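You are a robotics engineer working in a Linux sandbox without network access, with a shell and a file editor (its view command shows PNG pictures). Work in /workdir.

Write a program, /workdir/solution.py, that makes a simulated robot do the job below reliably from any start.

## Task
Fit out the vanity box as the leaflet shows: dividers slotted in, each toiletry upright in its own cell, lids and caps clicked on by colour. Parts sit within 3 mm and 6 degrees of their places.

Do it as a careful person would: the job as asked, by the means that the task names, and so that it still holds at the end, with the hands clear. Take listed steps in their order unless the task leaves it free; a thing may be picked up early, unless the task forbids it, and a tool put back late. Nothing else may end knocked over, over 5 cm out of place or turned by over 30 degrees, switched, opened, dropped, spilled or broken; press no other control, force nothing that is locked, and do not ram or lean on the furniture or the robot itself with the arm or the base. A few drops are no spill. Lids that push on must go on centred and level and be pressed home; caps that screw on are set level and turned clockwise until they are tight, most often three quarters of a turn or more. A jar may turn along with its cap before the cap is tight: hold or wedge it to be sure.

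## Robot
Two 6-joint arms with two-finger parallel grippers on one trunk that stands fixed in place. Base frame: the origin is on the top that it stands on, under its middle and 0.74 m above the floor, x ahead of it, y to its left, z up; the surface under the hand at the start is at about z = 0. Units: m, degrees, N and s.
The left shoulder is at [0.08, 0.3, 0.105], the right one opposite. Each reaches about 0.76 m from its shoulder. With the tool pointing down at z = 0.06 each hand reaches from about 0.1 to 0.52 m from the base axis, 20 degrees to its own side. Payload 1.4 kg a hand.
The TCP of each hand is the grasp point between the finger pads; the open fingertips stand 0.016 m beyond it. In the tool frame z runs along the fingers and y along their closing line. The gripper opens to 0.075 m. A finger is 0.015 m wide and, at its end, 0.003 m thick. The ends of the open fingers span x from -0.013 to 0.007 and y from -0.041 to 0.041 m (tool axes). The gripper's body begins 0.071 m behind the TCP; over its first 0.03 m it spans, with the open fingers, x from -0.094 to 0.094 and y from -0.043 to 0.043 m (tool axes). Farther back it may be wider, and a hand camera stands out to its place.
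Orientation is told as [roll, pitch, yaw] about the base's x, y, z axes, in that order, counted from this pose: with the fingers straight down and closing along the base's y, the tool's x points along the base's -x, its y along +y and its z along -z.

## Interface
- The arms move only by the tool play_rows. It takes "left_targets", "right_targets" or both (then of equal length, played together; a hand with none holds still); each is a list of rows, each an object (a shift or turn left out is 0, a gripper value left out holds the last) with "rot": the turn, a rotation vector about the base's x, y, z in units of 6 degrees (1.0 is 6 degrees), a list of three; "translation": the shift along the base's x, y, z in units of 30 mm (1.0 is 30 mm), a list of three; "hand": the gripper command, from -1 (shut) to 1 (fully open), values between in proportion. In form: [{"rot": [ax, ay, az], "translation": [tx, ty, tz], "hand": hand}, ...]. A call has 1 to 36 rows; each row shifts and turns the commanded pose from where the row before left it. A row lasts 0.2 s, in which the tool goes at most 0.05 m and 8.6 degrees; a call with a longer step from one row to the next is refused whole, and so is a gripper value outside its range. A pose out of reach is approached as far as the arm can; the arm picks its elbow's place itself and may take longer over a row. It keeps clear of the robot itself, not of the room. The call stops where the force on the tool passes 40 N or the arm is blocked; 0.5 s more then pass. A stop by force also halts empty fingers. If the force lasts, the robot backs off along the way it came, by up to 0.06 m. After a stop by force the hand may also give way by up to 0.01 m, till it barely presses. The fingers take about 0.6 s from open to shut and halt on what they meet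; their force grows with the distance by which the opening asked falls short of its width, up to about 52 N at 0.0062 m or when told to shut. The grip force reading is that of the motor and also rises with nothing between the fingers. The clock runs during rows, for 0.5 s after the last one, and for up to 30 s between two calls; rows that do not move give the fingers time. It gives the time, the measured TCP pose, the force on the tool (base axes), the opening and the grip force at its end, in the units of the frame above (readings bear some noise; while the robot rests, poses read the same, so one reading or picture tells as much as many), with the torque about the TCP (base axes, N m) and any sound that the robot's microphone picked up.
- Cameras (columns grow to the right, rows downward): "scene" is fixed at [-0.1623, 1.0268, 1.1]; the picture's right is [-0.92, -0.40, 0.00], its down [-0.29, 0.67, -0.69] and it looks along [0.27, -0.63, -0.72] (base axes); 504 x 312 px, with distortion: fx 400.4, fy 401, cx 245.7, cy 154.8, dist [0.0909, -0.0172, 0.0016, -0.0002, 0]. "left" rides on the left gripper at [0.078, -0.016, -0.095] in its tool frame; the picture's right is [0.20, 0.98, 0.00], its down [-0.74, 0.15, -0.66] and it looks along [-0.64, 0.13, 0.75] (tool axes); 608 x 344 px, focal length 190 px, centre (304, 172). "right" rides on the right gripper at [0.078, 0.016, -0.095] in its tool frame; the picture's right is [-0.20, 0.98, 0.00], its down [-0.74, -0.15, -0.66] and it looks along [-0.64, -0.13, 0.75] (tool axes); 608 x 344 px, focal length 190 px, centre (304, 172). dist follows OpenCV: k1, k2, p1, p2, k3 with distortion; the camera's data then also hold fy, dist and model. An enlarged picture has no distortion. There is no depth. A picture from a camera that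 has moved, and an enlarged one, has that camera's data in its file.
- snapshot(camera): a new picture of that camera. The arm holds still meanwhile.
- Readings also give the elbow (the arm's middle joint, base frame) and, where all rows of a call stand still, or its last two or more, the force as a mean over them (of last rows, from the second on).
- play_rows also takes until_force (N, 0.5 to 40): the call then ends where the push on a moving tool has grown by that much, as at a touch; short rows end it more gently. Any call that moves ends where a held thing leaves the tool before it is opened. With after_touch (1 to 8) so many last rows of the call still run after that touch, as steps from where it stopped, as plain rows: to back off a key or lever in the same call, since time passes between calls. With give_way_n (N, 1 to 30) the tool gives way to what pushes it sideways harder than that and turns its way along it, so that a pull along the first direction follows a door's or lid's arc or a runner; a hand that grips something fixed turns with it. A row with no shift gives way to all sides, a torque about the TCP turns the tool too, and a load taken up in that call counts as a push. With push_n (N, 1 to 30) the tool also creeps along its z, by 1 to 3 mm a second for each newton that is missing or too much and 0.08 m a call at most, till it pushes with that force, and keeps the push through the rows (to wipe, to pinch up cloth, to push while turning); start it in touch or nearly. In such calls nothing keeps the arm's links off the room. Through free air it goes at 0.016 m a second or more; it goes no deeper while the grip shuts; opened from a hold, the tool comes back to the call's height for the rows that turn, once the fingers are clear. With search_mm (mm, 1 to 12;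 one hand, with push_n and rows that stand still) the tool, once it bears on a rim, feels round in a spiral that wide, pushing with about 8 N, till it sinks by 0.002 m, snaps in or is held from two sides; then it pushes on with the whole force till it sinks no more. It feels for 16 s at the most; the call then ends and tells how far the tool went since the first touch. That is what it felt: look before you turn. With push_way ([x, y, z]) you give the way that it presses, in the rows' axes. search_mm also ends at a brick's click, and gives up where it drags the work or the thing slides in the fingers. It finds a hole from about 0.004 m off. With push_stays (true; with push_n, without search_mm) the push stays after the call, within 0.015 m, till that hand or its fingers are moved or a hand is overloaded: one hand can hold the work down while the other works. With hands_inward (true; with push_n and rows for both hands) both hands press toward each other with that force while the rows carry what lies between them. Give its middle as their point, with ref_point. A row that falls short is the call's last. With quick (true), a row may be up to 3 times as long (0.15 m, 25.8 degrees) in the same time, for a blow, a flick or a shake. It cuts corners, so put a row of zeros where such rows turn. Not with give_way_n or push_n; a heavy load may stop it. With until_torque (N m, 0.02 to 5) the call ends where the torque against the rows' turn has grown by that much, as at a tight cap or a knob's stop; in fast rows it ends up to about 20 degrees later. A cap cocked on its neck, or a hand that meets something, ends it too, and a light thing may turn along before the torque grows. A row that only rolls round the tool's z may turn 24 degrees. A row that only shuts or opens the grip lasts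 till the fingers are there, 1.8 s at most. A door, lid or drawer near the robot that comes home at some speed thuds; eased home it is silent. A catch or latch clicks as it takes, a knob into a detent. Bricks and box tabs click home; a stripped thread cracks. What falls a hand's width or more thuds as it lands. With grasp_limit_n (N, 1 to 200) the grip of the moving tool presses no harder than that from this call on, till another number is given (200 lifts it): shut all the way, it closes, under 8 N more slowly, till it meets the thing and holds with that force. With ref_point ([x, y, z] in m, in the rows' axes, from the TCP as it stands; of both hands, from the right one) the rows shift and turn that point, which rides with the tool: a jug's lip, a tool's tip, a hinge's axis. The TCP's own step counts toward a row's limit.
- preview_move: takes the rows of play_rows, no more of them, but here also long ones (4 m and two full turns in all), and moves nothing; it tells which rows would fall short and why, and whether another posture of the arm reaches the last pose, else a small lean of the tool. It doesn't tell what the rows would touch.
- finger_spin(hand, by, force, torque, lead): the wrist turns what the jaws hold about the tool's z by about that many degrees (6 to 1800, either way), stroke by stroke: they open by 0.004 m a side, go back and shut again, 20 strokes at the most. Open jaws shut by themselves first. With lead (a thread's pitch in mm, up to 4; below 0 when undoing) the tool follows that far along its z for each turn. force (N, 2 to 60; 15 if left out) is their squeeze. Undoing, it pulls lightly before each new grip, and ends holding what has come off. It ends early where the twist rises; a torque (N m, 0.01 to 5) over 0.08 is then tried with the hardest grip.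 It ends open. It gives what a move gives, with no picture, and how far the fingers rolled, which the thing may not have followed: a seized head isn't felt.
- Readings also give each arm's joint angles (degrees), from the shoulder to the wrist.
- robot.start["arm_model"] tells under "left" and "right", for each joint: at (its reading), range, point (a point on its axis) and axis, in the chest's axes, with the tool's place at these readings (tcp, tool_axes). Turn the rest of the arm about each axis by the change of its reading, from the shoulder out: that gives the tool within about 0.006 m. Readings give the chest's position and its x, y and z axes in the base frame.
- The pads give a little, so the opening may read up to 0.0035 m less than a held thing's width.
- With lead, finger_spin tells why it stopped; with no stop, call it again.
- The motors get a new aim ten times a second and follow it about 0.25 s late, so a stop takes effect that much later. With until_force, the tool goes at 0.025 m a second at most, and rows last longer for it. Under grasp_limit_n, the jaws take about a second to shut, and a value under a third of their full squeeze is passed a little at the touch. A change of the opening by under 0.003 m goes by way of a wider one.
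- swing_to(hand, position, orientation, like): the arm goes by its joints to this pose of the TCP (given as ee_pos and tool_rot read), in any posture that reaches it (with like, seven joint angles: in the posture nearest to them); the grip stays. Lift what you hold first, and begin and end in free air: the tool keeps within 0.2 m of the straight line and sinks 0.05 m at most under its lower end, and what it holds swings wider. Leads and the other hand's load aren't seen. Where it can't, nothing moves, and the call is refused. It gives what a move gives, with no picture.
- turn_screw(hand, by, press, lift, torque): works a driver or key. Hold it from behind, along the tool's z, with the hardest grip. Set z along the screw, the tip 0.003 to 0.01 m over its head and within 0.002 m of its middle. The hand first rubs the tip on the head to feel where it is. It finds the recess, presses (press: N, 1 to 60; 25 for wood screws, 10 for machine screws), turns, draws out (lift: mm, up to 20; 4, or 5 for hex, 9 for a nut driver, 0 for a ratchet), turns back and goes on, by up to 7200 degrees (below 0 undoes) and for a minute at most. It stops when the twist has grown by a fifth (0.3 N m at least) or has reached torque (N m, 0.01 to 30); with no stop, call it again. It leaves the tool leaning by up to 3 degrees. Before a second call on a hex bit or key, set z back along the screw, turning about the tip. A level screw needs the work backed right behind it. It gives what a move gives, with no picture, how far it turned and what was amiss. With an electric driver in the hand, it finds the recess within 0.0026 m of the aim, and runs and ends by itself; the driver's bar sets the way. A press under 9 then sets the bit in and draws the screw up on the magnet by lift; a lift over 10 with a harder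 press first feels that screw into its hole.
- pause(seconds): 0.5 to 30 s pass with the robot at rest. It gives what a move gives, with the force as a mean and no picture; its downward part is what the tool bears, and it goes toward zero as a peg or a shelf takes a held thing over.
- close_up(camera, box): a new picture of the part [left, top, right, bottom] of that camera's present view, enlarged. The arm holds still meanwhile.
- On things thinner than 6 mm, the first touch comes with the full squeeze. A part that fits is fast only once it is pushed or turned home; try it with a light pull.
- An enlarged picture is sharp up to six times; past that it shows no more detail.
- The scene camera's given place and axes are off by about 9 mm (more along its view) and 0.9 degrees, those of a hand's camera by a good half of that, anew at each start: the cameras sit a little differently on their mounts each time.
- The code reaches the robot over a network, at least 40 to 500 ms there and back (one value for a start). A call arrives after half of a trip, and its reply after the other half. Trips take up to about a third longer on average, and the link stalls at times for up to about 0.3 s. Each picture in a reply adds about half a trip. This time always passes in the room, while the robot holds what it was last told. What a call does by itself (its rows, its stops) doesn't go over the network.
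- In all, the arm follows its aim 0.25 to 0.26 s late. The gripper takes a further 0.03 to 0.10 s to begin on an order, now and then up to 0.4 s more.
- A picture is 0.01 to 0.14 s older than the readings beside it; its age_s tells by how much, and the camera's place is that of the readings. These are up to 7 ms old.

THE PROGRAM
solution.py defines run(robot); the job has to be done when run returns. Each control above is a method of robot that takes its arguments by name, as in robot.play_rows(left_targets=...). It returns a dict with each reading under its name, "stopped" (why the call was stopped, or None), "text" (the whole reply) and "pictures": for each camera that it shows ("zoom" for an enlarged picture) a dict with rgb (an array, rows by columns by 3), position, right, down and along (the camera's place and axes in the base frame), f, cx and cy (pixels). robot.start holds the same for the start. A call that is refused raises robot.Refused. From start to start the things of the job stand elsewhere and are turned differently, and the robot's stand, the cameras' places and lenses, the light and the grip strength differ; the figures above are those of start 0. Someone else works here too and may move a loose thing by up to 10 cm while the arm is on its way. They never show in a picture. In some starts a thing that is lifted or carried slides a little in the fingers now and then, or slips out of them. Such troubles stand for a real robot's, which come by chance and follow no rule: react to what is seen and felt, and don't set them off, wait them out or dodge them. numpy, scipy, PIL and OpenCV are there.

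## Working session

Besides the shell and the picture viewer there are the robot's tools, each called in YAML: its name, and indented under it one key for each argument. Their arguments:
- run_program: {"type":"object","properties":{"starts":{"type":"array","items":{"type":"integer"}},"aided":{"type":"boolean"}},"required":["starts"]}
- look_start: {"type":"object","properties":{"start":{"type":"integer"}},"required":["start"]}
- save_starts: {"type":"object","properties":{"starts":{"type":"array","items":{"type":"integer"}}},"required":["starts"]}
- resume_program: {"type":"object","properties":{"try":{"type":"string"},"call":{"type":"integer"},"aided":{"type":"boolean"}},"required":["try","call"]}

Start 0 reads:
t: 0.0
left_ee_pos: [0.3974, 0.2946, 0.1256]
left_tool_rot: [-0.7, 0.6, 0.2]
left_ft_force: [-0.9, 0.5, 0.1]
left_wrist_torque: [0.01, 0.01, 0.0]
left_width: 0.075
left_grip_force: 0.1
left_joint angles: [0.5, 25.2, 0.0, 73.7, 81.7, 89.3, 0.7]
left_elbow: [0.1921, 0.299, 0.344]
right_ee_pos: [0.397, -0.2944, 0.1207]
right_tool_rot: [0.8, 0.7, -0.1]
right_ft_force: [0.0, 0.3, 0.2]
right_wrist_torque: [0.01, -0.07, -0.01]
right_width: 0.075
right_grip_force: 0.0
right_joint angles: [0.5, 25.2, 0.0, 74.8, 80.7, 89.2, 0.5]
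right_elbow: [0.192, -0.2991, 0.344]
chest position: [0.0001, -0.0001, 0.105]
chest axes: [[1.0, 0.0, 0.0], [0.0, 1.0, 0.0], [0.0, 0.0, 1.0]]
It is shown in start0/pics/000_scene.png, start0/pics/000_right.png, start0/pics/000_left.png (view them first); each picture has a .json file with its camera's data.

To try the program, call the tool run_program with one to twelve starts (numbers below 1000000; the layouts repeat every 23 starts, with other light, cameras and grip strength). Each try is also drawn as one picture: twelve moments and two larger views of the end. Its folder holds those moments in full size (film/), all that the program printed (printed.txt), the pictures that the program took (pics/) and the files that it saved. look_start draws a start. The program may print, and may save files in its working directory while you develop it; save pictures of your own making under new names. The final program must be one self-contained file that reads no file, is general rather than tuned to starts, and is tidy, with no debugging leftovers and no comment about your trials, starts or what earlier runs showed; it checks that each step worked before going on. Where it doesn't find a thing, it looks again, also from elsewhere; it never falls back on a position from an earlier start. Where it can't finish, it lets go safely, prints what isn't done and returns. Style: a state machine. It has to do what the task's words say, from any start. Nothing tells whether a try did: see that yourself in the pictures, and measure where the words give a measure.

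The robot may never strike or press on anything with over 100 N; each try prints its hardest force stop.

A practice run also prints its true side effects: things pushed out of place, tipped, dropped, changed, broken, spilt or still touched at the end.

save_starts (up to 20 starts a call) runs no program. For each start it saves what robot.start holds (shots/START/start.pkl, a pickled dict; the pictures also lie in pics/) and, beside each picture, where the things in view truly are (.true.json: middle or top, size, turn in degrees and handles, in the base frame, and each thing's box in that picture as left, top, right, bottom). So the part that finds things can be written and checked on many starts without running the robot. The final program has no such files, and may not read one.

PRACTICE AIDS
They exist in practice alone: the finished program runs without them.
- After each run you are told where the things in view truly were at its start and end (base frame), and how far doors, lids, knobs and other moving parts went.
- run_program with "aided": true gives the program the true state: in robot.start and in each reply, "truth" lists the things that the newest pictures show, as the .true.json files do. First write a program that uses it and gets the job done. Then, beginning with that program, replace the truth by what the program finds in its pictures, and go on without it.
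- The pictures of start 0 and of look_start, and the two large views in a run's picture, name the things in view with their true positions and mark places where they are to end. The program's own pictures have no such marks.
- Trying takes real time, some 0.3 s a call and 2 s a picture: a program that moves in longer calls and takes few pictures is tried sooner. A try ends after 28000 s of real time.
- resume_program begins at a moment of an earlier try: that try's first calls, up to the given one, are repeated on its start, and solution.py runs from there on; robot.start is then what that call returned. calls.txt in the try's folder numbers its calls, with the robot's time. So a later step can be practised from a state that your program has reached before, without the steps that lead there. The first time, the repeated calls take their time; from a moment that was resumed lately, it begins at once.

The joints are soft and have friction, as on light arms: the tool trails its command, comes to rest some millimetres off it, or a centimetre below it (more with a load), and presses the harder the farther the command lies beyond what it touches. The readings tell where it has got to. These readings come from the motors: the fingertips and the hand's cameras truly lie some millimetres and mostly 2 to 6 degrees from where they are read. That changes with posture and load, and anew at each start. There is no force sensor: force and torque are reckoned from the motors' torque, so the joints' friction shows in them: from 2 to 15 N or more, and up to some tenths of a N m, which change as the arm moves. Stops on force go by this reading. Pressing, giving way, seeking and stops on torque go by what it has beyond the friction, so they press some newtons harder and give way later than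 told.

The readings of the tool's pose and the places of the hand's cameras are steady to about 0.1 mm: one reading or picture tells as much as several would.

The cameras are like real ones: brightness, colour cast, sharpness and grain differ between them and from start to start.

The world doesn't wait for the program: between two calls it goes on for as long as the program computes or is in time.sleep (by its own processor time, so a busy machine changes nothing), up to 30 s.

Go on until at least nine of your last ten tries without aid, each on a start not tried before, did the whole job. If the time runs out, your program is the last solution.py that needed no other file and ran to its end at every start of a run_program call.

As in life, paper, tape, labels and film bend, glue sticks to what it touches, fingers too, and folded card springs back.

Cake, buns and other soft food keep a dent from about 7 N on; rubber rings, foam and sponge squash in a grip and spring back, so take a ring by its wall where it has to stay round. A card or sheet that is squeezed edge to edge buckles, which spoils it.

```bash
cd /workdir; ls -laR . | head -50; for f in start0/pics/*.json; do echo $f; cat $f; echo; done; nproc; python3 -c "import cv2, scipy, numpy; print(cv2.__version__, scipy.__version__, numpy.__version__)"
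```

```text
.:
total 16
drwxr-xr-x  4 agent agent 4096 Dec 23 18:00 .
drwxr-xr-x 22 root  root  4096 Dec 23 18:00 ..
drwxr-xr-x  2 agent agent 4096 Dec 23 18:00 pics
drwxr-xr-x  3 agent agent 4096 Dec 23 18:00 start0

./pics:
total 8
drwxr-xr-x 2 agent agent 4096 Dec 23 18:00 .
drwxr-xr-x 4 agent agent 4096 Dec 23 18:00 ..

./start0:
total 12
drwxr-xr-x 3 agent agent 4096 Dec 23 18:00 .
drwxr-xr-x 4 agent agent 4096 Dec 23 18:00 ..
drwxr-xr-x 2 agent agent 4096 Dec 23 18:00 pics

./start0/pics:
total 832
drwxr-xr-x 2 agent agent   4096 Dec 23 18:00 .
drwxr-xr-x 3 agent agent   4096 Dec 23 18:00 ..
-rw-r--r-- 1 agent agent    195 Jan  1  1970 000_left.json
-rw-r--r-- 1 agent agent 310270 Jan  1  1970 000_left.png
-rw-r--r-- 1 agent agent    199 Jan  1  1970 000_right.json
-rw-r--r-- 1 agent agent 269000 Jan  1  1970 000_right.png
-rw-r--r-- 1 agent agent    275 Jan  1  1970 000_scene.json
-rw-r--r-- 1 agent agent 246317 Jan  1  1970 000_scene.png
start0/pics/000_left.json
{"position": [0.32, 0.2794, 0.2209], "right": [-0.2088, 0.978, -0.0087], "down": [0.7447, 0.1647, 0.6468], "along": [0.634, 0.1285, -0.7626], "f": 189.9, "cx": 304.0, "cy": 172.0, "age_s": 0.039}
start0/pics/000_right.json
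{"position": [0.3203, -0.2812, 0.2163], "right": [0.2021, 0.9793, 0.0109], "down": [0.7473, -0.1614, 0.6446], "along": [0.633, -0.1221, -0.7645], "f": 189.9, "cx": 304.0, "cy": 172.0, "age_s": 0.037}
start0/pics/000_scene.json
{"position": [-0.1623, 1.0268, 1.1], "right": [-0.9178, -0.397, 0.0], "down": [-0.2877, 0.6653, -0.6889], "along": [0.2735, -0.6323, -0.7249], "f": 400.4, "cx": 245.7, "cy": 154.8, "fy": 401.0, "dist": [0.0909, -0.0172, 0.0016, -0.0002, 0], "model": "radial", "age_s": 0.087}
2
4.12.0 1.16.1 2.3.5
```

View /workdir/start0/pics/000_scene.png

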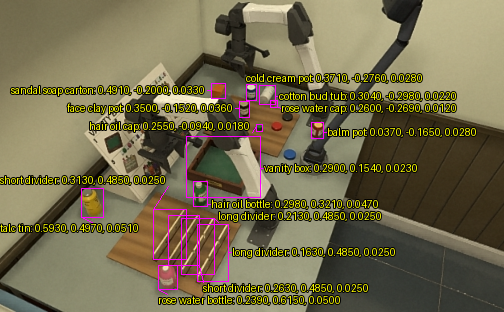

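View /workdir/start0/pics/000_right.png

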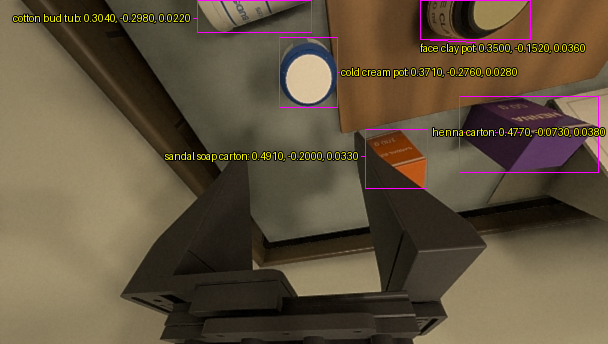

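View /workdir/start0/pics/000_left.png

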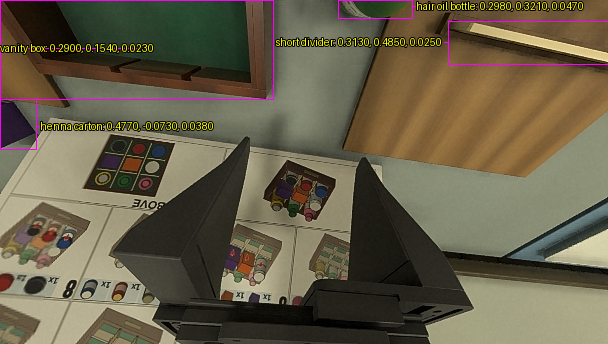

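save_starts:
  starts: [0,1,2,3,4,5,6,7,8,9,10,11,12,13,14,15,16,17,18,19]

```text
shots/0: start.pkl, pics/000_scene.true.json, pics/000_right.true.json, pics/000_left.true.json
shots/1: start.pkl, pics/000_scene.true.json, pics/000_right.true.json, pics/000_left.true.json
shots/2: start.pkl, pics/000_scene.true.json, pics/000_right.true.json, pics/000_left.true.json
shots/3: start.pkl, pics/000_scene.true.json, pics/000_right.true.json, pics/000_left.true.json
shots/4: start.pkl, pics/000_scene.true.json, pics/000_right.true.json, pics/000_left.true.json
shots/5: start.pkl, pics/000_scene.true.json, pics/000_right.true.json, pics/000_left.true.json
shots/6: start.pkl, pics/000_scene.true.json, pics/000_right.true.json, pics/000_left.true.json
shots/7: start.pkl, pics/000_scene.true.json, pics/000_right.true.json, pics/000_left.true.json
shots/8: start.pkl, pics/000_scene.true.json, pics/000_right.true.json, pics/000_left.true.json
shots/9: start.pkl, pics/000_scene.true.json, pics/000_right.true.json, pics/000_left.true.json
shots/10: start.pkl, pics/000_scene.true.json, pics/000_right.true.json, pics/000_left.true.json
shots/11: start.pkl, pics/000_scene.true.json, pics/000_right.true.json, pics/000_left.true.json
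shots/12: start.pkl, pics/000_scene.true.json, pics/000_right.true.json, pics/000_left.true.json
shots/13: start.pkl, pics/000_scene.true.json, pics/000_right.true.json, pics/000_left.true.json
shots/14: start.pkl, pics/000_scene.true.json, pics/000_right.true.json, pics/000_left.true.json
shots/15: start.pkl, pics/000_scene.true.json, pics/000_right.true.json, pics/000_left.true.json
shots/16: start.pkl, pics/000_scene.true.json, pics/000_right.true.json, pics/000_left.true.json
shots/17: start.pkl, pics/000_scene.true.json, pics/000_right.true.json, pics/000_left.true.json
shots/18: start.pkl, pics/000_scene.true.json, pics/000_right.true.json, pics/000_left.true.json
shots/19: start.pkl, pics/000_scene.true.json, pics/000_right.true.json, pics/000_left.true.json
```

look_start:
  start: 1

```text
t: 0.0
left_ee_pos: [0.3972, 0.2948, 0.1158]
left_tool_rot: [-0.6, 0.6, 0.1]
left_ft_force: [-0.5, -0.6, 0.0]
left_wrist_torque: [0.01, 0.02, -0.01]
left_width: 0.075
left_grip_force: 0.1
left_joint angles: [0.5, 25.0, 0.0, 76.2, 79.4, 89.4, 0.6]
left_elbow: [0.1919, 0.299, 0.3439]
right_ee_pos: [0.3991, -0.2945, 0.1208]
right_tool_rot: [0.6, 1.1, -0.1]
right_ft_force: [-0.6, 0.1, -1.2]
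right_wrist_torque: [0.04, -0.07, -0.01]
right_width: 0.075
right_grip_force: 0.1
right_joint angles: [0.5, 26.0, 0.0, 73.7, 81.3, 89.4, 0.6]
right_elbow: [0.1959, -0.299, 0.3419]
chest position: [-0.0, 0.0001, 0.105]
chest axes: [[1.0, 0.0, 0.0], [0.0, 1.0, 0.0], [0.0, 0.0, 1.0]]
pictures: runs/002_start1/pics/000_scene.png, runs/002_start1/pics/000_right.png, runs/002_start1/pics/000_left.png
```

```bash
cd /workdir; ls shots/0 shots/0/pics; cat shots/0/pics/000_scene.true.json; echo; python3 -c "
import pickle
s=pickle.load(open('shots/0/start.pkl','rb'))
for k,v in s.items():
    if k=='pictures':
        for c,p in v.items(): print(c,{a:(b.shape if a=='rgb' else b) for a,b in p.items()})
    else: print(k,repr(v))
"
```

```text
shots/0:
pics
start.pkl

shots/0/pics:
000_left.json
000_left.png
000_left.true.json
000_right.json
000_right.png
000_right.true.json
000_scene.json
000_scene.png
000_scene.true.json
{"time_s": 0.0, "things": [{"name": "vanity box", "centre": [0.29, 0.154, 0.023], "size": [0.208, 0.19, 0.046], "yaw": -177.0, "tilt": 0, "foot_top_z": [0.0, 0.046], "box": [186, 136, 260, 197]}, {"name": "long divider", "centre": [0.163, 0.485, 0.025], "size": [0.191, 0.005, 0.034], "yaw": -90.0, "tilt": 0, "foot_top_z": [0.008, 0.042], "box": [197, 224, 228, 281]}, {"name": "short divider", "centre": [0.263, 0.485, 0.025], "size": [0.173, 0.005, 0.034], "yaw": -90.0, "tilt": 0, "foot_top_z": [0.008, 0.042], "box": [168, 215, 199, 265]}, {"name": "long divider", "centre": [0.213, 0.485, 0.025], "size": [0.191, 0.005, 0.034], "yaw": -90.0, "tilt": 0, "foot_top_z": [0.008, 0.042], "box": [181, 218, 214, 274]}, {"name": "short divider", "centre": [0.313, 0.485, 0.025], "size": [0.173, 0.005, 0.034], "yaw": -90.0, "tilt": 0, "foot_top_z": [0.008, 0.042], "box": [153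, 209, 186, 259]}, {"name": "rose water bottle", "centre": [0.239, 0.615, 0.05], "size": [0.043, 0.043, 0.084], "yaw": 179.0, "tilt": 0, "foot_top_z": [0.008, 0.092], "box": [158, 265, 177, 289]}, {"name": "hair oil bottle", "centre": [0.298, 0.321, 0.047], "size": [0.043, 0.043, 0.094], "yaw": 95.0, "tilt": 0, "foot_top_z": [0.0, 0.094], "box": [193, 181, 207, 206]}, {"name": "talc tin", "centre": [0.593, 0.497, 0.051], "size": [0.045, 0.045, 0.102], "yaw": -33.0, "tilt": 0, "foot_top_z": [0.0, 0.102], "box": [81, 188, 103, 217]}, {"name": "cotton bud tub", "centre": [0.304, -0.298, 0.022], "size": [0.046, 0.046, 0.079], "yaw": 176.0, "tilt": 89, "foot_top_z": [-0.005, 0.049], "box": [259, 85, 275, 104]}, {"name": "sandal soap carton", "centre": [0.491, -0.2, 0.033], "size": [0.05, 0.043, 0.066], "yaw": -85.0, "tilt": 0, "foot_top_z": [0.0, 0.066], "box": [211, 83, 225, 98]}, {"name": "henna carton", "centre": [0.477, -0.073, 0.038], "size": [0.05, 0.043, 0.076], "yaw": 84.0, "tilt": 0, "foot_top_z": [0.0, 0.076]}, {"name": "cold cream pot", "centre": [0.371, -0.276, 0.028], "size": [0.047, 0.047, 0.055], "yaw": 2.0, "tilt": 0, "foot_top_z": [0.0, 0.055], "box": [246, 84, 256, 100]}, {"name": "balm pot", "centre": [0.037, -0.165, 0.028], "size": [0.043, 0.043, 0.055], "yaw": 104.0, "tilt": 0, "foot_top_z": [0.0, 0.055], "box": [311, 122, 323, 138]}, {"name": "face clay pot", "centre": [0.35, -0.152, 0.036], "size": [0.045, 0.045, 0.055], "yaw": -175.0, "tilt": 0, "foot_top_z": [0.008, 0.063], "box": [239, 101, 249, 117]}, {"name": "rose water cap", "centre": [0.26, -0.269, 0.012], "size": [0.024, 0.024, 0.019], "yaw": 180.0, "tilt": 90, "foot_top_z": [-0.004, 0.028], "box": [270, 100, 277, 107]}, {"name": "hair oil cap", "centre": [0.255, -0.094, 0.018], "size": [0.027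, 0.027, 0.019], "yaw": 39.0, "tilt": 0, "foot_top_z": [0.008, 0.027], "box": [256, 124, 262, 131]}]}
stopped None
text 't: 0.0\nleft_ee_pos: [0.3974, 0.2946, 0.1256]\nleft_tool_rot: [-0.7, 0.6, 0.2]\nleft_ft_force: [-0.9, 0.5, 0.1]\nleft_wrist_torque: [0.01, 0.01, 0.0]\nleft_width: 0.075\nleft_grip_force: 0.1\nleft_joint angles: [0.5, 25.2, 0.0, 73.7, 81.7, 89.3, 0.7]\nleft_elbow: [0.1921, 0.299, 0.344]\nright_ee_pos: [0.397, -0.2944, 0.1207]\nright_tool_rot: [0.8, 0.7, -0.1]\nright_ft_force: [0.0, 0.3, 0.2]\nright_wrist_torque: [0.01, -0.07, -0.01]\nright_width: 0.075\nright_grip_force: 0.0\nright_joint angles: [0.5, 25.2, 0.0, 74.8, 80.7, 89.2, 0.5]\nright_elbow: [0.192, -0.2991, 0.344]\nchest position: [0.0001, -0.0001, 0.105]\nchest axes: [[1.0, 0.0, 0.0], [0.0, 1.0, 0.0], [0.0, 0.0, 1.0]]'
t 0.0
left_ee_pos [0.3974, 0.2946, 0.1256]
left_tool_rot [-0.7, 0.6, 0.2]
left_ft_force [-0.9, 0.5, 0.1]
left_wrist_torque [0.01, 0.01, 0.0]
left_width 0.075
left_grip_force 0.1
left_joint angles [0.5, 25.2, 0.0, 73.7, 81.7, 89.3, 0.7]
left_elbow [0.1921, 0.299, 0.344]
right_ee_pos [0.397, -0.2944, 0.1207]
right_tool_rot [0.8, 0.7, -0.1]
right_ft_force [0.0, 0.3, 0.2]
right_wrist_torque [0.01, -0.07, -0.01]
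right_width 0.075
right_grip_force 0.0
right_joint angles [0.5, 25.2, 0.0, 74.8, 80.7, 89.2, 0.5]
right_elbow [0.192, -0.2991, 0.344]
chest position [0.0001, -0.0001, 0.105]
chest axes [[1.0, 0.0, 0.0], [0.0, 1.0, 0.0], [0.0, 0.0, 1.0]]
scene {'position': array([-0.1623,  1.0268,  1.1   ]), 'right': array([-0.9178, -0.397 ,  0.    ]), 'down': array([-0.2877,  0.6653, -0.6889]), 'along': array([ 0.2735, -0.6323, -0.7249]), 'f': 400.4, 'cx': 245.7, 'cy': 154.8, 'fy': 401.0, 'dist': array([ 0.0909, -0.0172,  0.0016, -0.0002,  0.    ]), 'model': 'radial', 'age_s': 0.087, 'rgb': (312, 504, 3)}
right {'position': array([ 0.3203, -0.2812,  0.2163]), 'right': array([0.2021, 0.9793, 0.0109]), 'down': array([ 0.7473, -0.1614,  0.6446]), 'along': array([ 0.633 , -0.1221, -0.7645]), 'f': 189.9, 'cx': 304.0, 'cy': 172.0, 'age_s': 0.037, 'rgb': (344, 608, 3)}
left {'position': array([0.32  , 0.2794, 0.2209]), 'right': array([-0.2088,  0.978 , -0.0087]), 'down': array([0.7447, 0.1647, 0.6468]), 'along': array([ 0.634 ,  0.1285, -0.7626]), 'f': 189.9, 'cx': 304.0, 'cy': 172.0, 'age_s': 0.039, 'rgb': (344, 608, 3)}
arm_model {'left': {'at': [0.5, 25.2, 0.0, 73.67, 81.73, 89.33, 0.72], 'range': [[-148.0, 173.0], [-88.0, 118.0], [0.0, 0.0], [2.0, 175.0], [-88.0, 88.0], [2.0, 178.0], [-118.0, 118.0]], 'point': [[0.06, 0.3, -0.0409], [0.08, 0.2998, 0.0], [0.08, 0.2998, 0.0], [0.1924, 0.2988, 0.2389], [0.4437, 0.2966, 0.2604], [0.4824, 0.2963, 0.186], [0.4426, 0.2962, 0.1511]], 'axis': [[0.0, 0.0, -1.0], [0.0088, 1.0, 0.0], [0.0, 0.0, 0.0], [0.0088, 1.0, 0.0], [0.0088, 1.0, 0.0], [0.9999, -0.0088, -0.0105], [0.0106, 0.0116, 0.9999]], 'slides': [False, False, False, False, False, False, False], 'tcp': [0.3972, 0.2945, 0.0206], 'tool_axes': [[-0.9999, -0.0037, 0.0107], [-0.0039, 0.9999, -0.0116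], [-0.0106, -0.0116, -0.9999]]}, 'right': {'at': [0.47, 25.21, 0.0, 74.78, 80.75, 89.21, 0.53], 'range': [[-148.0, 173.0], [-88.0, 118.0], [0.0, 0.0], [2.0, 175.0], [-88.0, 88.0], [2.0, 178.0], [-118.0, 118.0]], 'point': [[0.06, -0.3, -0.0409], [0.08, -0.2998, 0.0], [0.08, -0.2998, 0.0], [0.1924, -0.2989, 0.2389], [0.4441, -0.2968, 0.2555], [0.4827, -0.2965, 0.181], [0.4427, -0.2963, 0.1462]], 'axis': [[0.0, 0.0, 1.0], [-0.0083, 1.0, 0.0], [0.0, 0.0, 0.0], [-0.0083, 1.0, 0.0], [-0.0083, 1.0, 0.0], [-0.9999, -0.0083, 0.0129], [-0.013, 0.0137, -0.9998]], 'slides': [False, False, False, False, False, False, False], 'tcp': [0.397, -0.2945, 0.0158], 'tool_axes': [[-0.9999, 0.0009, 0.013], [0.0011, 0.9999, 0.0137], [-0.013, 0.0137, -0.9998]]}}
```

View /workdir/runs/002_start1/pics/000_scene.png

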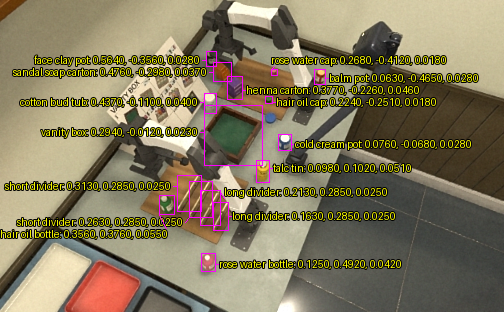

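```bash
cd /workdir; mkdir -p dev; cat > dev/tab.py <<'E'
import json,sys
for s in range(23):
    try:
        T={}
        for c in ['scene','left','right']:
            for t in json.load(open(f'shots/{s}/pics/000_{c}.true.json'))['things']:
                T[(t['name'],tuple(t['centre']))]=t
    except Exception as e: continue
    print('--',s)
    for t in T.values():
        print('  ',t['name'].ljust(20),t['centre'],t['size'],t['yaw'],t['tilt'],t['foot_top_z'], {k:v for k,v in t.items() if k not in('name','centre','size','yaw','tilt','foot_top_z','box')} or '')
E
python3 dev/tab.py | head -150
python3 -c "
import pickle,cv2,numpy as np
for g in range(5):
    ims=[cv2.resize(pickle.load(open(f'shots/{s}/start.pkl','rb'))['pictures']['scene']['rgb'],None,fx=2,fy=2,interpolation=cv2.INTER_CUBIC) for s in range(g*4,g*4+4)]
    cv2.imwrite(f'dev/sc{g}.png',np.vstack([np.hstack(ims[:2]),np.hstack(ims[2:])])[:,:,::-1])
"
```

```text
-- 0
   vanity box           [0.29, 0.154, 0.023] [0.208, 0.19, 0.046] -177.0 0 [0.0, 0.046] 
   long divider         [0.163, 0.485, 0.025] [0.191, 0.005, 0.034] -90.0 0 [0.008, 0.042] 
   short divider        [0.263, 0.485, 0.025] [0.173, 0.005, 0.034] -90.0 0 [0.008, 0.042] 
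   long divider         [0.213, 0.485, 0.025] [0.191, 0.005, 0.034] -90.0 0 [0.008, 0.042] 
   short divider        [0.313, 0.485, 0.025] [0.173, 0.005, 0.034] -90.0 0 [0.008, 0.042] 
   rose water bottle    [0.239, 0.615, 0.05] [0.043, 0.043, 0.084] 179.0 0 [0.008, 0.092] 
   hair oil bottle      [0.298, 0.321, 0.047] [0.043, 0.043, 0.094] 95.0 0 [0.0, 0.094] 
   talc tin             [0.593, 0.497, 0.051] [0.045, 0.045, 0.102] -33.0 0 [0.0, 0.102] 
   cotton bud tub       [0.304, -0.298, 0.022] [0.046, 0.046, 0.079] 176.0 89 [-0.005, 0.049] 
   sandal soap carton   [0.491, -0.2, 0.033] [0.05, 0.043, 0.066] -85.0 0 [0.0, 0.066] 
   henna carton         [0.477, -0.073, 0.038] [0.05, 0.043, 0.076] 84.0 0 [0.0, 0.076] 
   cold cream pot       [0.371, -0.276, 0.028] [0.047, 0.047, 0.055] 2.0 0 [0.0, 0.055] 
   balm pot             [0.037, -0.165, 0.028] [0.043, 0.043, 0.055] 104.0 0 [0.0, 0.055] 
   face clay pot        [0.35, -0.152, 0.036] [0.045, 0.045, 0.055] -175.0 0 [0.008, 0.063] 
   rose water cap       [0.26, -0.269, 0.012] [0.024, 0.024, 0.019] 180.0 90 [-0.004, 0.028] 
   hair oil cap         [0.255, -0.094, 0.018] [0.027, 0.027, 0.019] 39.0 0 [0.008, 0.027] 
-- 1
   vanity box           [0.294, -0.012, 0.023] [0.208, 0.19, 0.046] -93.0 0 [0.0, 0.046] 
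   long divider         [0.163, 0.285, 0.025] [0.191, 0.005, 0.034] -90.0 0 [0.008, 0.042] 
   short divider        [0.263, 0.285, 0.025] [0.173, 0.005, 0.034] -90.0 0 [0.008, 0.042] 
   long divider         [0.213, 0.285, 0.025] [0.191, 0.005, 0.034] -90.0 0 [0.008, 0.042] 
   short divider        [0.313, 0.285, 0.025] [0.173, 0.005, 0.034] -90.0 0 [0.008, 0.042] 
   rose water bottle    [0.125, 0.492, 0.042] [0.043, 0.043, 0.084] 111.0 0 [0.0, 0.084] 
   hair oil bottle      [0.356, 0.376, 0.055] [0.043, 0.043, 0.094] 111.0 0 [0.008, 0.102] 
   talc tin             [0.098, 0.102, 0.051] [0.045, 0.045, 0.102] -125.0 0 [0.0, 0.102] 
   cotton bud tub       [0.437, -0.11, 0.04] [0.046, 0.046, 0.079] 9.0 0 [0.0, 0.079] 
   sandal soap carton   [0.476, -0.298, 0.037] [0.05, 0.043, 0.066] -101.0 14 [0.0, 0.075] 
   henna carton         [0.377, -0.226, 0.046] [0.05, 0.043, 0.076] 70.0 0 [0.008, 0.084] 
   cold cream pot       [0.076, -0.068, 0.028] [0.047, 0.047, 0.055] 92.0 0 [0.0, 0.055] 
   balm pot             [0.063, -0.465, 0.028] [0.043, 0.043, 0.055] 111.0 0 [0.0, 0.055] 
   face clay pot        [0.564, -0.356, 0.028] [0.045, 0.045, 0.055] 74.0 0 [0.0, 0.055] 
   rose water cap       [0.268, -0.412, 0.018] [0.024, 0.024, 0.019] -54.0 0 [0.008, 0.027] 
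   hair oil cap         [0.224, -0.251, 0.018] [0.027, 0.027, 0.019] -36.0 0 [0.008, 0.027] 
-- 2
   vanity box           [0.307, 0.123, 0.023] [0.208, 0.19, 0.046] -93.0 0 [0.0, 0.046] 
   long divider         [0.197, 0.416, 0.025] [0.191, 0.005, 0.034] -85.0 0 [0.008, 0.042] 
   short divider        [0.297, 0.424, 0.025] [0.173, 0.005, 0.034] -85.0 0 [0.008, 0.042] 
   long divider         [0.247, 0.42, 0.025] [0.191, 0.005, 0.034] -85.0 0 [0.008, 0.042] 
   short divider        [0.347, 0.428, 0.025] [0.173, 0.005, 0.034] -85.0 0 [0.008, 0.042] 
   rose water bottle    [0.403, 0.641, 0.021] [0.043, 0.043, 0.084] -178.0 90 [-0.003, 0.046] 
   hair oil bottle      [0.449, 0.31, 0.055] [0.043, 0.043, 0.094] 97.0 0 [0.008, 0.102] 
   talc tin             [0.478, 0.192, 0.051] [0.045, 0.045, 0.102] 107.0 0 [0.0, 0.102] 
   cotton bud tub       [0.382, -0.14, 0.048] [0.046, 0.046, 0.079] -106.0 0 [0.008, 0.087] 
   sandal soap carton   [0.359, -0.394, 0.033] [0.05, 0.043, 0.066] -108.0 0 [0.0, 0.066] 
   henna carton         [0.246, -0.166, 0.046] [0.05, 0.043, 0.076] -91.0 0 [0.008, 0.084] 
   cold cream pot       [0.086, 0.088, 0.028] [0.047, 0.047, 0.055] 92.0 0 [0.0, 0.055] 
   balm pot             [0.465, -0.263, 0.036] [0.043, 0.043, 0.055] 27.0 0 [0.008, 0.063] 
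   face clay pot        [0.451, -0.384, 0.028] [0.045, 0.045, 0.055] 29.0 0 [0.0, 0.055] 
   rose water cap       [0.319, -0.226, 0.018] [0.024, 0.024, 0.019] -19.0 0 [0.008, 0.027] 
   hair oil cap         [0.283, -0.105, 0.018] [0.027, 0.027, 0.019] -4.0 0 [0.008, 0.027] 
-- 3
   vanity box           [0.317, 0.007, 0.023] [0.208, 0.19, 0.046] 96.0 0 [0.0, 0.046] 
   long divider         [0.163, 0.285, 0.025] [0.191, 0.005, 0.034] -90.0 0 [0.008, 0.042] 
   short divider        [0.263, 0.285, 0.025] [0.173, 0.005, 0.034] -90.0 0 [0.008, 0.042] 
   long divider         [0.213, 0.285, 0.025] [0.191, 0.005, 0.034] -90.0 0 [0.008, 0.042] 
   short divider        [0.313, 0.285, 0.025] [0.173, 0.005, 0.034] -90.0 0 [0.008, 0.042] 
   rose water bottle    [0.434, 0.505, 0.042] [0.043, 0.043, 0.084] -82.0 0 [0.0, 0.084] 
   hair oil bottle      [0.415, 0.169, 0.055] [0.043, 0.043, 0.094] -44.0 0 [0.008, 0.102] 
   talc tin             [0.508, 0.411, 0.051] [0.045, 0.045, 0.102] 159.0 0 [0.0, 0.102] 
   cotton bud tub       [0.392, -0.396, 0.048] [0.046, 0.046, 0.079] -164.0 0 [0.008, 0.087] 
   sandal soap carton   [0.247, -0.16, 0.038] [0.05, 0.043, 0.066] 171.0 16 [0.0, 0.075] 
   henna carton         [0.254, -0.35, 0.046] [0.05, 0.043, 0.076] 128.0 0 [0.008, 0.084] 
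   cold cream pot       [0.141, -0.007, 0.028] [0.047, 0.047, 0.055] 69.0 0 [0.0, 0.055] 
   balm pot             [0.045, -0.45, 0.028] [0.043, 0.043, 0.055] 104.0 0 [0.0, 0.055] 
   face clay pot        [0.47, -0.322, 0.032] [0.045, 0.045, 0.055] 84.0 15 [-0.001, 0.065] 
   rose water cap       [0.278, -0.46, 0.014] [0.024, 0.024, 0.019] -143.0 25 [-0.002, 0.029] 
   hair oil cap         [0.25, -0.264, 0.018] [0.027, 0.027, 0.019] -109.0 0 [0.008, 0.027] 
-- 4
   vanity box           [0.398, 0.124, 0.023] [0.208, 0.19, 0.046] -88.0 0 [0.0, 0.046] 
   long divider         [0.213, 0.435, 0.025] [0.191, 0.005, 0.034] -90.0 0 [0.008, 0.042] 
   short divider        [0.313, 0.435, 0.025] [0.173, 0.005, 0.034] -90.0 0 [0.008, 0.042] 
   long divider         [0.263, 0.435, 0.025] [0.191, 0.005, 0.034] -90.0 0 [0.008, 0.042] 
   short divider        [0.363, 0.435, 0.025] [0.173, 0.005, 0.034] -90.0 0 [0.008, 0.042] 
   rose water bottle    [0.312, 0.253, 0.043] [0.043, 0.043, 0.084] 179.0 46 [-0.004, 0.09] 
   hair oil bottle      [0.433, 0.49, 0.055] [0.043, 0.043, 0.094] -108.0 0 [0.008, 0.102] 
   talc tin             [0.589, 0.395, 0.051] [0.045, 0.045, 0.102] 12.0 0 [0.0, 0.102] 
   cotton bud tub       [0.307, -0.1, 0.048] [0.046, 0.046, 0.079] -172.0 0 [0.008, 0.087] 
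   sandal soap carton   [0.496, -0.16, 0.041] [0.05, 0.043, 0.066] 134.0 0 [0.008, 0.074] 
   henna carton         [0.473, -0.084, 0.046] [0.05, 0.043, 0.076] -68.0 0 [0.008, 0.084] 
   cold cream pot       [0.123, 0.083, 0.028] [0.047, 0.047, 0.055] 68.0 0 [0.0, 0.055] 
   balm pot             [0.365, -0.332, 0.028] [0.043, 0.043, 0.055] 57.0 0 [0.0, 0.055] 
   face clay pot        [0.372, -0.181, 0.036] [0.045, 0.045, 0.055] -172.0 0 [0.008, 0.063] 
   rose water cap       [0.304, -0.311, 0.013] [0.024, 0.024, 0.019] -15.0 24 [-0.001, 0.028] 
   hair oil cap         [0.296, -0.193, 0.018] [0.027, 0.027, 0.019] 39.0 0 [0.008, 0.027] 
-- 5
   vanity box           [0.302, -0.001, 0.023] [0.208, 0.19, 0.046] 107.0 0 [0.0, 0.046] 
   long divider         [0.163, 0.285, 0.025] [0.191, 0.005, 0.034] -90.0 0 [0.008, 0.042] 
   short divider        [0.263, 0.285, 0.025] [0.173, 0.005, 0.034] -90.0 0 [0.008, 0.042] 
   long divider         [0.213, 0.285, 0.025] [0.191, 0.005, 0.034] -90.0 0 [0.008, 0.042] 
   short divider        [0.313, 0.285, 0.025] [0.173, 0.005, 0.034] -90.0 0 [0.008, 0.042] 
   rose water bottle    [0.412, 0.476, 0.042] [0.043, 0.043, 0.084] 162.0 0 [0.0, 0.084] 
   hair oil bottle      [0.535, 0.397, 0.021] [0.043, 0.043, 0.094] 91.0 90 [-0.003, 0.046] 
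   talc tin             [0.289, 0.417, 0.059] [0.045, 0.045, 0.102] -15.0 0 [0.008, 0.11] 
   cotton bud tub       [0.53, -0.309, 0.022] [0.046, 0.046, 0.079] 93.0 89 [-0.005, 0.049] 
   sandal soap carton   [0.377, -0.271, 0.041] [0.05, 0.043, 0.066] -170.0 0 [0.008, 0.074] 
   henna carton         [0.512, -0.382, 0.022] [0.05, 0.043, 0.076] 120.0 90 [0.0, 0.043] 
   cold cream pot       [0.268, -0.203, 0.036] [0.047, 0.047, 0.055] 143.0 0 [0.008, 0.063] 
   balm pot             [0.39, -0.128, 0.021] [0.043, 0.043, 0.055] 4.0 90 [-0.009, 0.052] 
   face clay pot        [0.316, -0.473, 0.031] [0.045, 0.045, 0.055] 79.0 12 [-0.001, 0.064] 
   rose water cap       [0.259, -0.46, 0.014] [0.024, 0.024, 0.019] -106.0 27 [-0.001, 0.029] 
   hair oil cap         [0.261, -0.313, 0.018] [0.027, 0.027, 0.019] -176.0 0 [0.008, 0.027] 
-- 6
   vanity box           [0.384, -0.078, 0.023] [0.208, 0.19, 0.046] 4.0 0 [0.0, 0.046] 
   long divider         [0.19, 0.226, 0.025] [0.191, 0.005, 0.034] -88.0 0 [0.008, 0.042] 
   short divider        [0.29, 0.229, 0.025] [0.173, 0.005, 0.034] -88.0 0 [0.008, 0.042] 
   long divider         [0.24, 0.228, 0.025] [0.191, 0.005, 0.034] -88.0 0 [0.008, 0.042] 
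   short divider        [0.34, 0.231, 0.025] [0.173, 0.005, 0.034] -88.0 0 [0.008, 0.042] 
   rose water bottle    [0.398, 0.304, 0.05] [0.043, 0.043, 0.084] -45.0 0 [0.008, 0.092] 
   hair oil bottle      [0.358, 0.044, 0.047] [0.043, 0.043, 0.094] 58.0 44 [-0.007, 0.101] 
   talc tin             [0.213, -0.082, 0.051] [0.045, 0.045, 0.102] 0.0 0 [0.0, 0.102] 
   cotton bud tub       [0.369, -0.493, 0.048] [0.046, 0.046, 0.079] -29.0 0 [0.008, 0.087] 
   sandal soap carton   [0.376, -0.282, 0.041] [0.05, 0.043, 0.066] 90.0 0 [0.008, 0.074] 
   henna carton         [0.556, -0.575, 0.038] [0.05, 0.043, 0.076] -85.0 0 [0.0, 0.076] 
   cold cream pot       [0.374, -0.4, 0.036] [0.047, 0.047, 0.055] 31.0 0 [0.008, 0.063] 
   balm pot             [0.222, -0.34, 0.036] [0.043, 0.043, 0.055] 70.0 0 [0.008, 0.063] 
   face clay pot        [0.102, -0.505, 0.028] [0.045, 0.045, 0.055] -93.0 0 [0.0, 0.055] 
   rose water cap       [0.26, -0.465, 0.018] [0.024, 0.024, 0.019] -149.0 0 [0.008, 0.027] 
   hair oil cap         [0.318, -0.331, 0.018] [0.027, 0.027, 0.019] 130.0 0 [0.008, 0.027] 
-- 7
   vanity box           [0.364, 0.069, 0.023] [0.208, 0.19, 0.046] 161.0 0 [0.0, 0.046] 
   long divider         [0.194, 0.379, 0.025] [0.191, 0.005, 0.034] -90.0 0 [0.008, 0.042] 
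   short divider        [0.294, 0.379, 0.025] [0.173, 0.005, 0.034] -90.0 0 [0.008, 0.042] 
   long divider         [0.244, 0.379, 0.025] [0.191, 0.005, 0.034] -90.0 0 [0.008, 0.042] 
   short divider        [0.344, 0.38, 0.025] [0.173, 0.005, 0.034] -90.0 0 [0.008, 0.042] 
   rose water bottle    [0.328, 0.248, 0.05] [0.043, 0.043, 0.084] -166.0 0 [0.008, 0.092] 
   hair oil bottle      [0.435, 0.482, 0.055] [0.043, 0.043, 0.094] -128.0 0 [0.008, 0.102] 
   talc tin             [0.45, 0.368, 0.059] [0.045, 0.045, 0.102] 44.0 0 [0.008, 0.11] 
   cotton bud tub       [0.567, -0.273, 0.022] [0.046, 0.046, 0.079] -85.0 89 [-0.005, 0.049] 
   sandal soap carton   [0.371, -0.17, 0.041] [0.05, 0.043, 0.066] 58.0 0 [0.008, 0.074] 
   henna carton         [0.212, -0.444, 0.038] [0.05, 0.043, 0.076] -42.0 0 [0.0, 0.076] 
   cold cream pot       [0.389, -0.38, 0.028] [0.047, 0.047, 0.055] 88.0 0 [0.0, 0.055] 
   balm pot             [0.383, -0.275, 0.036] [0.043, 0.043, 0.055] -14.0 0 [0.008, 0.063] 
   face clay pot        [0.303, -0.383, 0.028] [0.045, 0.045, 0.055] 31.0 0 [0.0, 0.055] 
   rose water cap       [0.283, -0.282, 0.018] [0.024, 0.024, 0.019] 127.0 0 [0.008, 0.027] 
   hair oil cap         [0.263, -0.235, 0.018] [0.027, 0.027, 0.019] -96.0 0 [0.008, 0.027] 
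-- 8
   vanity box           [0.377, 0.012, 0.023] [0.208, 0.19, 0.046] -87.0 0 [0.0, 0.046] 
   long divider         [0.209, 0.346, 0.025] [0.191, 0.005, 0.034] -89.0 0 [0.008, 0.042] 
   short divider        [0.309, 0.348, 0.025] [0.173, 0.005, 0.034] -89.0 0 [0.008, 0.042] 
   long divider         [0.259, 0.347, 0.025] [0.191, 0.005, 0.034] -89.0 0 [0.008, 0.042] 
   short divider        [0.359, 0.349, 0.025] [0.173, 0.005, 0.034] -89.0 0 [0.008, 0.042] 
   rose water bottle    [0.12, 0.413, 0.021] [0.043, 0.043, 0.084] -88.0 90 [-0.008, 0.05] 
   hair oil bottle      [0.354, 0.155, 0.038] [0.043, 0.043, 0.094] -10.0 65 [-0.008, 0.084] 
   talc tin             [0.14, 0.063, 0.051] [0.045, 0.045, 0.102] -89.0 0 [0.0, 0.102] 
   cotton bud tub       [0.464, -0.206, 0.048] [0.046, 0.046, 0.079] -54.0 0 [0.008, 0.087] 
   sandal soap carton   [0.446, -0.452, 0.033] [0.05, 0.043, 0.066] -160.0 0 [0.0, 0.066] 
   henna carton         [0.298, -0.322, 0.046] [0.05, 0.043, 0.076] -87.0 0 [0.008, 0.084] 
   cold cream pot       [0.523, -0.288, 0.032] [0.047, 0.047, 0.055] -88.0 13 [-0.001, 0.064] 
   balm pot             [0.093, -0.019, 0.028] [0.043, 0.043, 0.055] 175.0 0 [0.0, 0.055] Traceback (most recent call last):
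  File "/workdir/dev/tab.py", line 11, in <module>
    print('  ',t['name'].ljust(20),t['centre'],t['size'],t['yaw'],t['tilt'],t['foot_top_z'], {k:v for k,v in t.items() if k not in('name','centre','size','yaw','tilt','foot_top_z','box')} or '')
    ~~~~~^^^^^^^^^^^^^^^^^^^^^^^^^^^^^^^^^^^^^^^^^^^^^^^^^^^^^^^^^^^^^^^^^^^^^^^^^^^^^^^^^^^^^^^^^^^^^^^^^^^^^^^^^^^^^^^^^^^^^^^^^^^^^^^^^^^^^^^^^^^^^^^^^^^^^^^^^^^^^^^^^^^^^^^^^^^^^^^^^^^^^^^^^
BrokenPipeError: [Errno 32] Broken pipe
```

save_starts:
  starts: [20,21,22]

```text
shots/20: start.pkl, pics/000_scene.true.json, pics/000_right.true.json, pics/000_left.true.json
shots/21: start.pkl, pics/000_scene.true.json, pics/000_right.true.json, pics/000_left.true.json
shots/22: start.pkl, pics/000_scene.true.json, pics/000_right.true.json, pics/000_left.true.json
```

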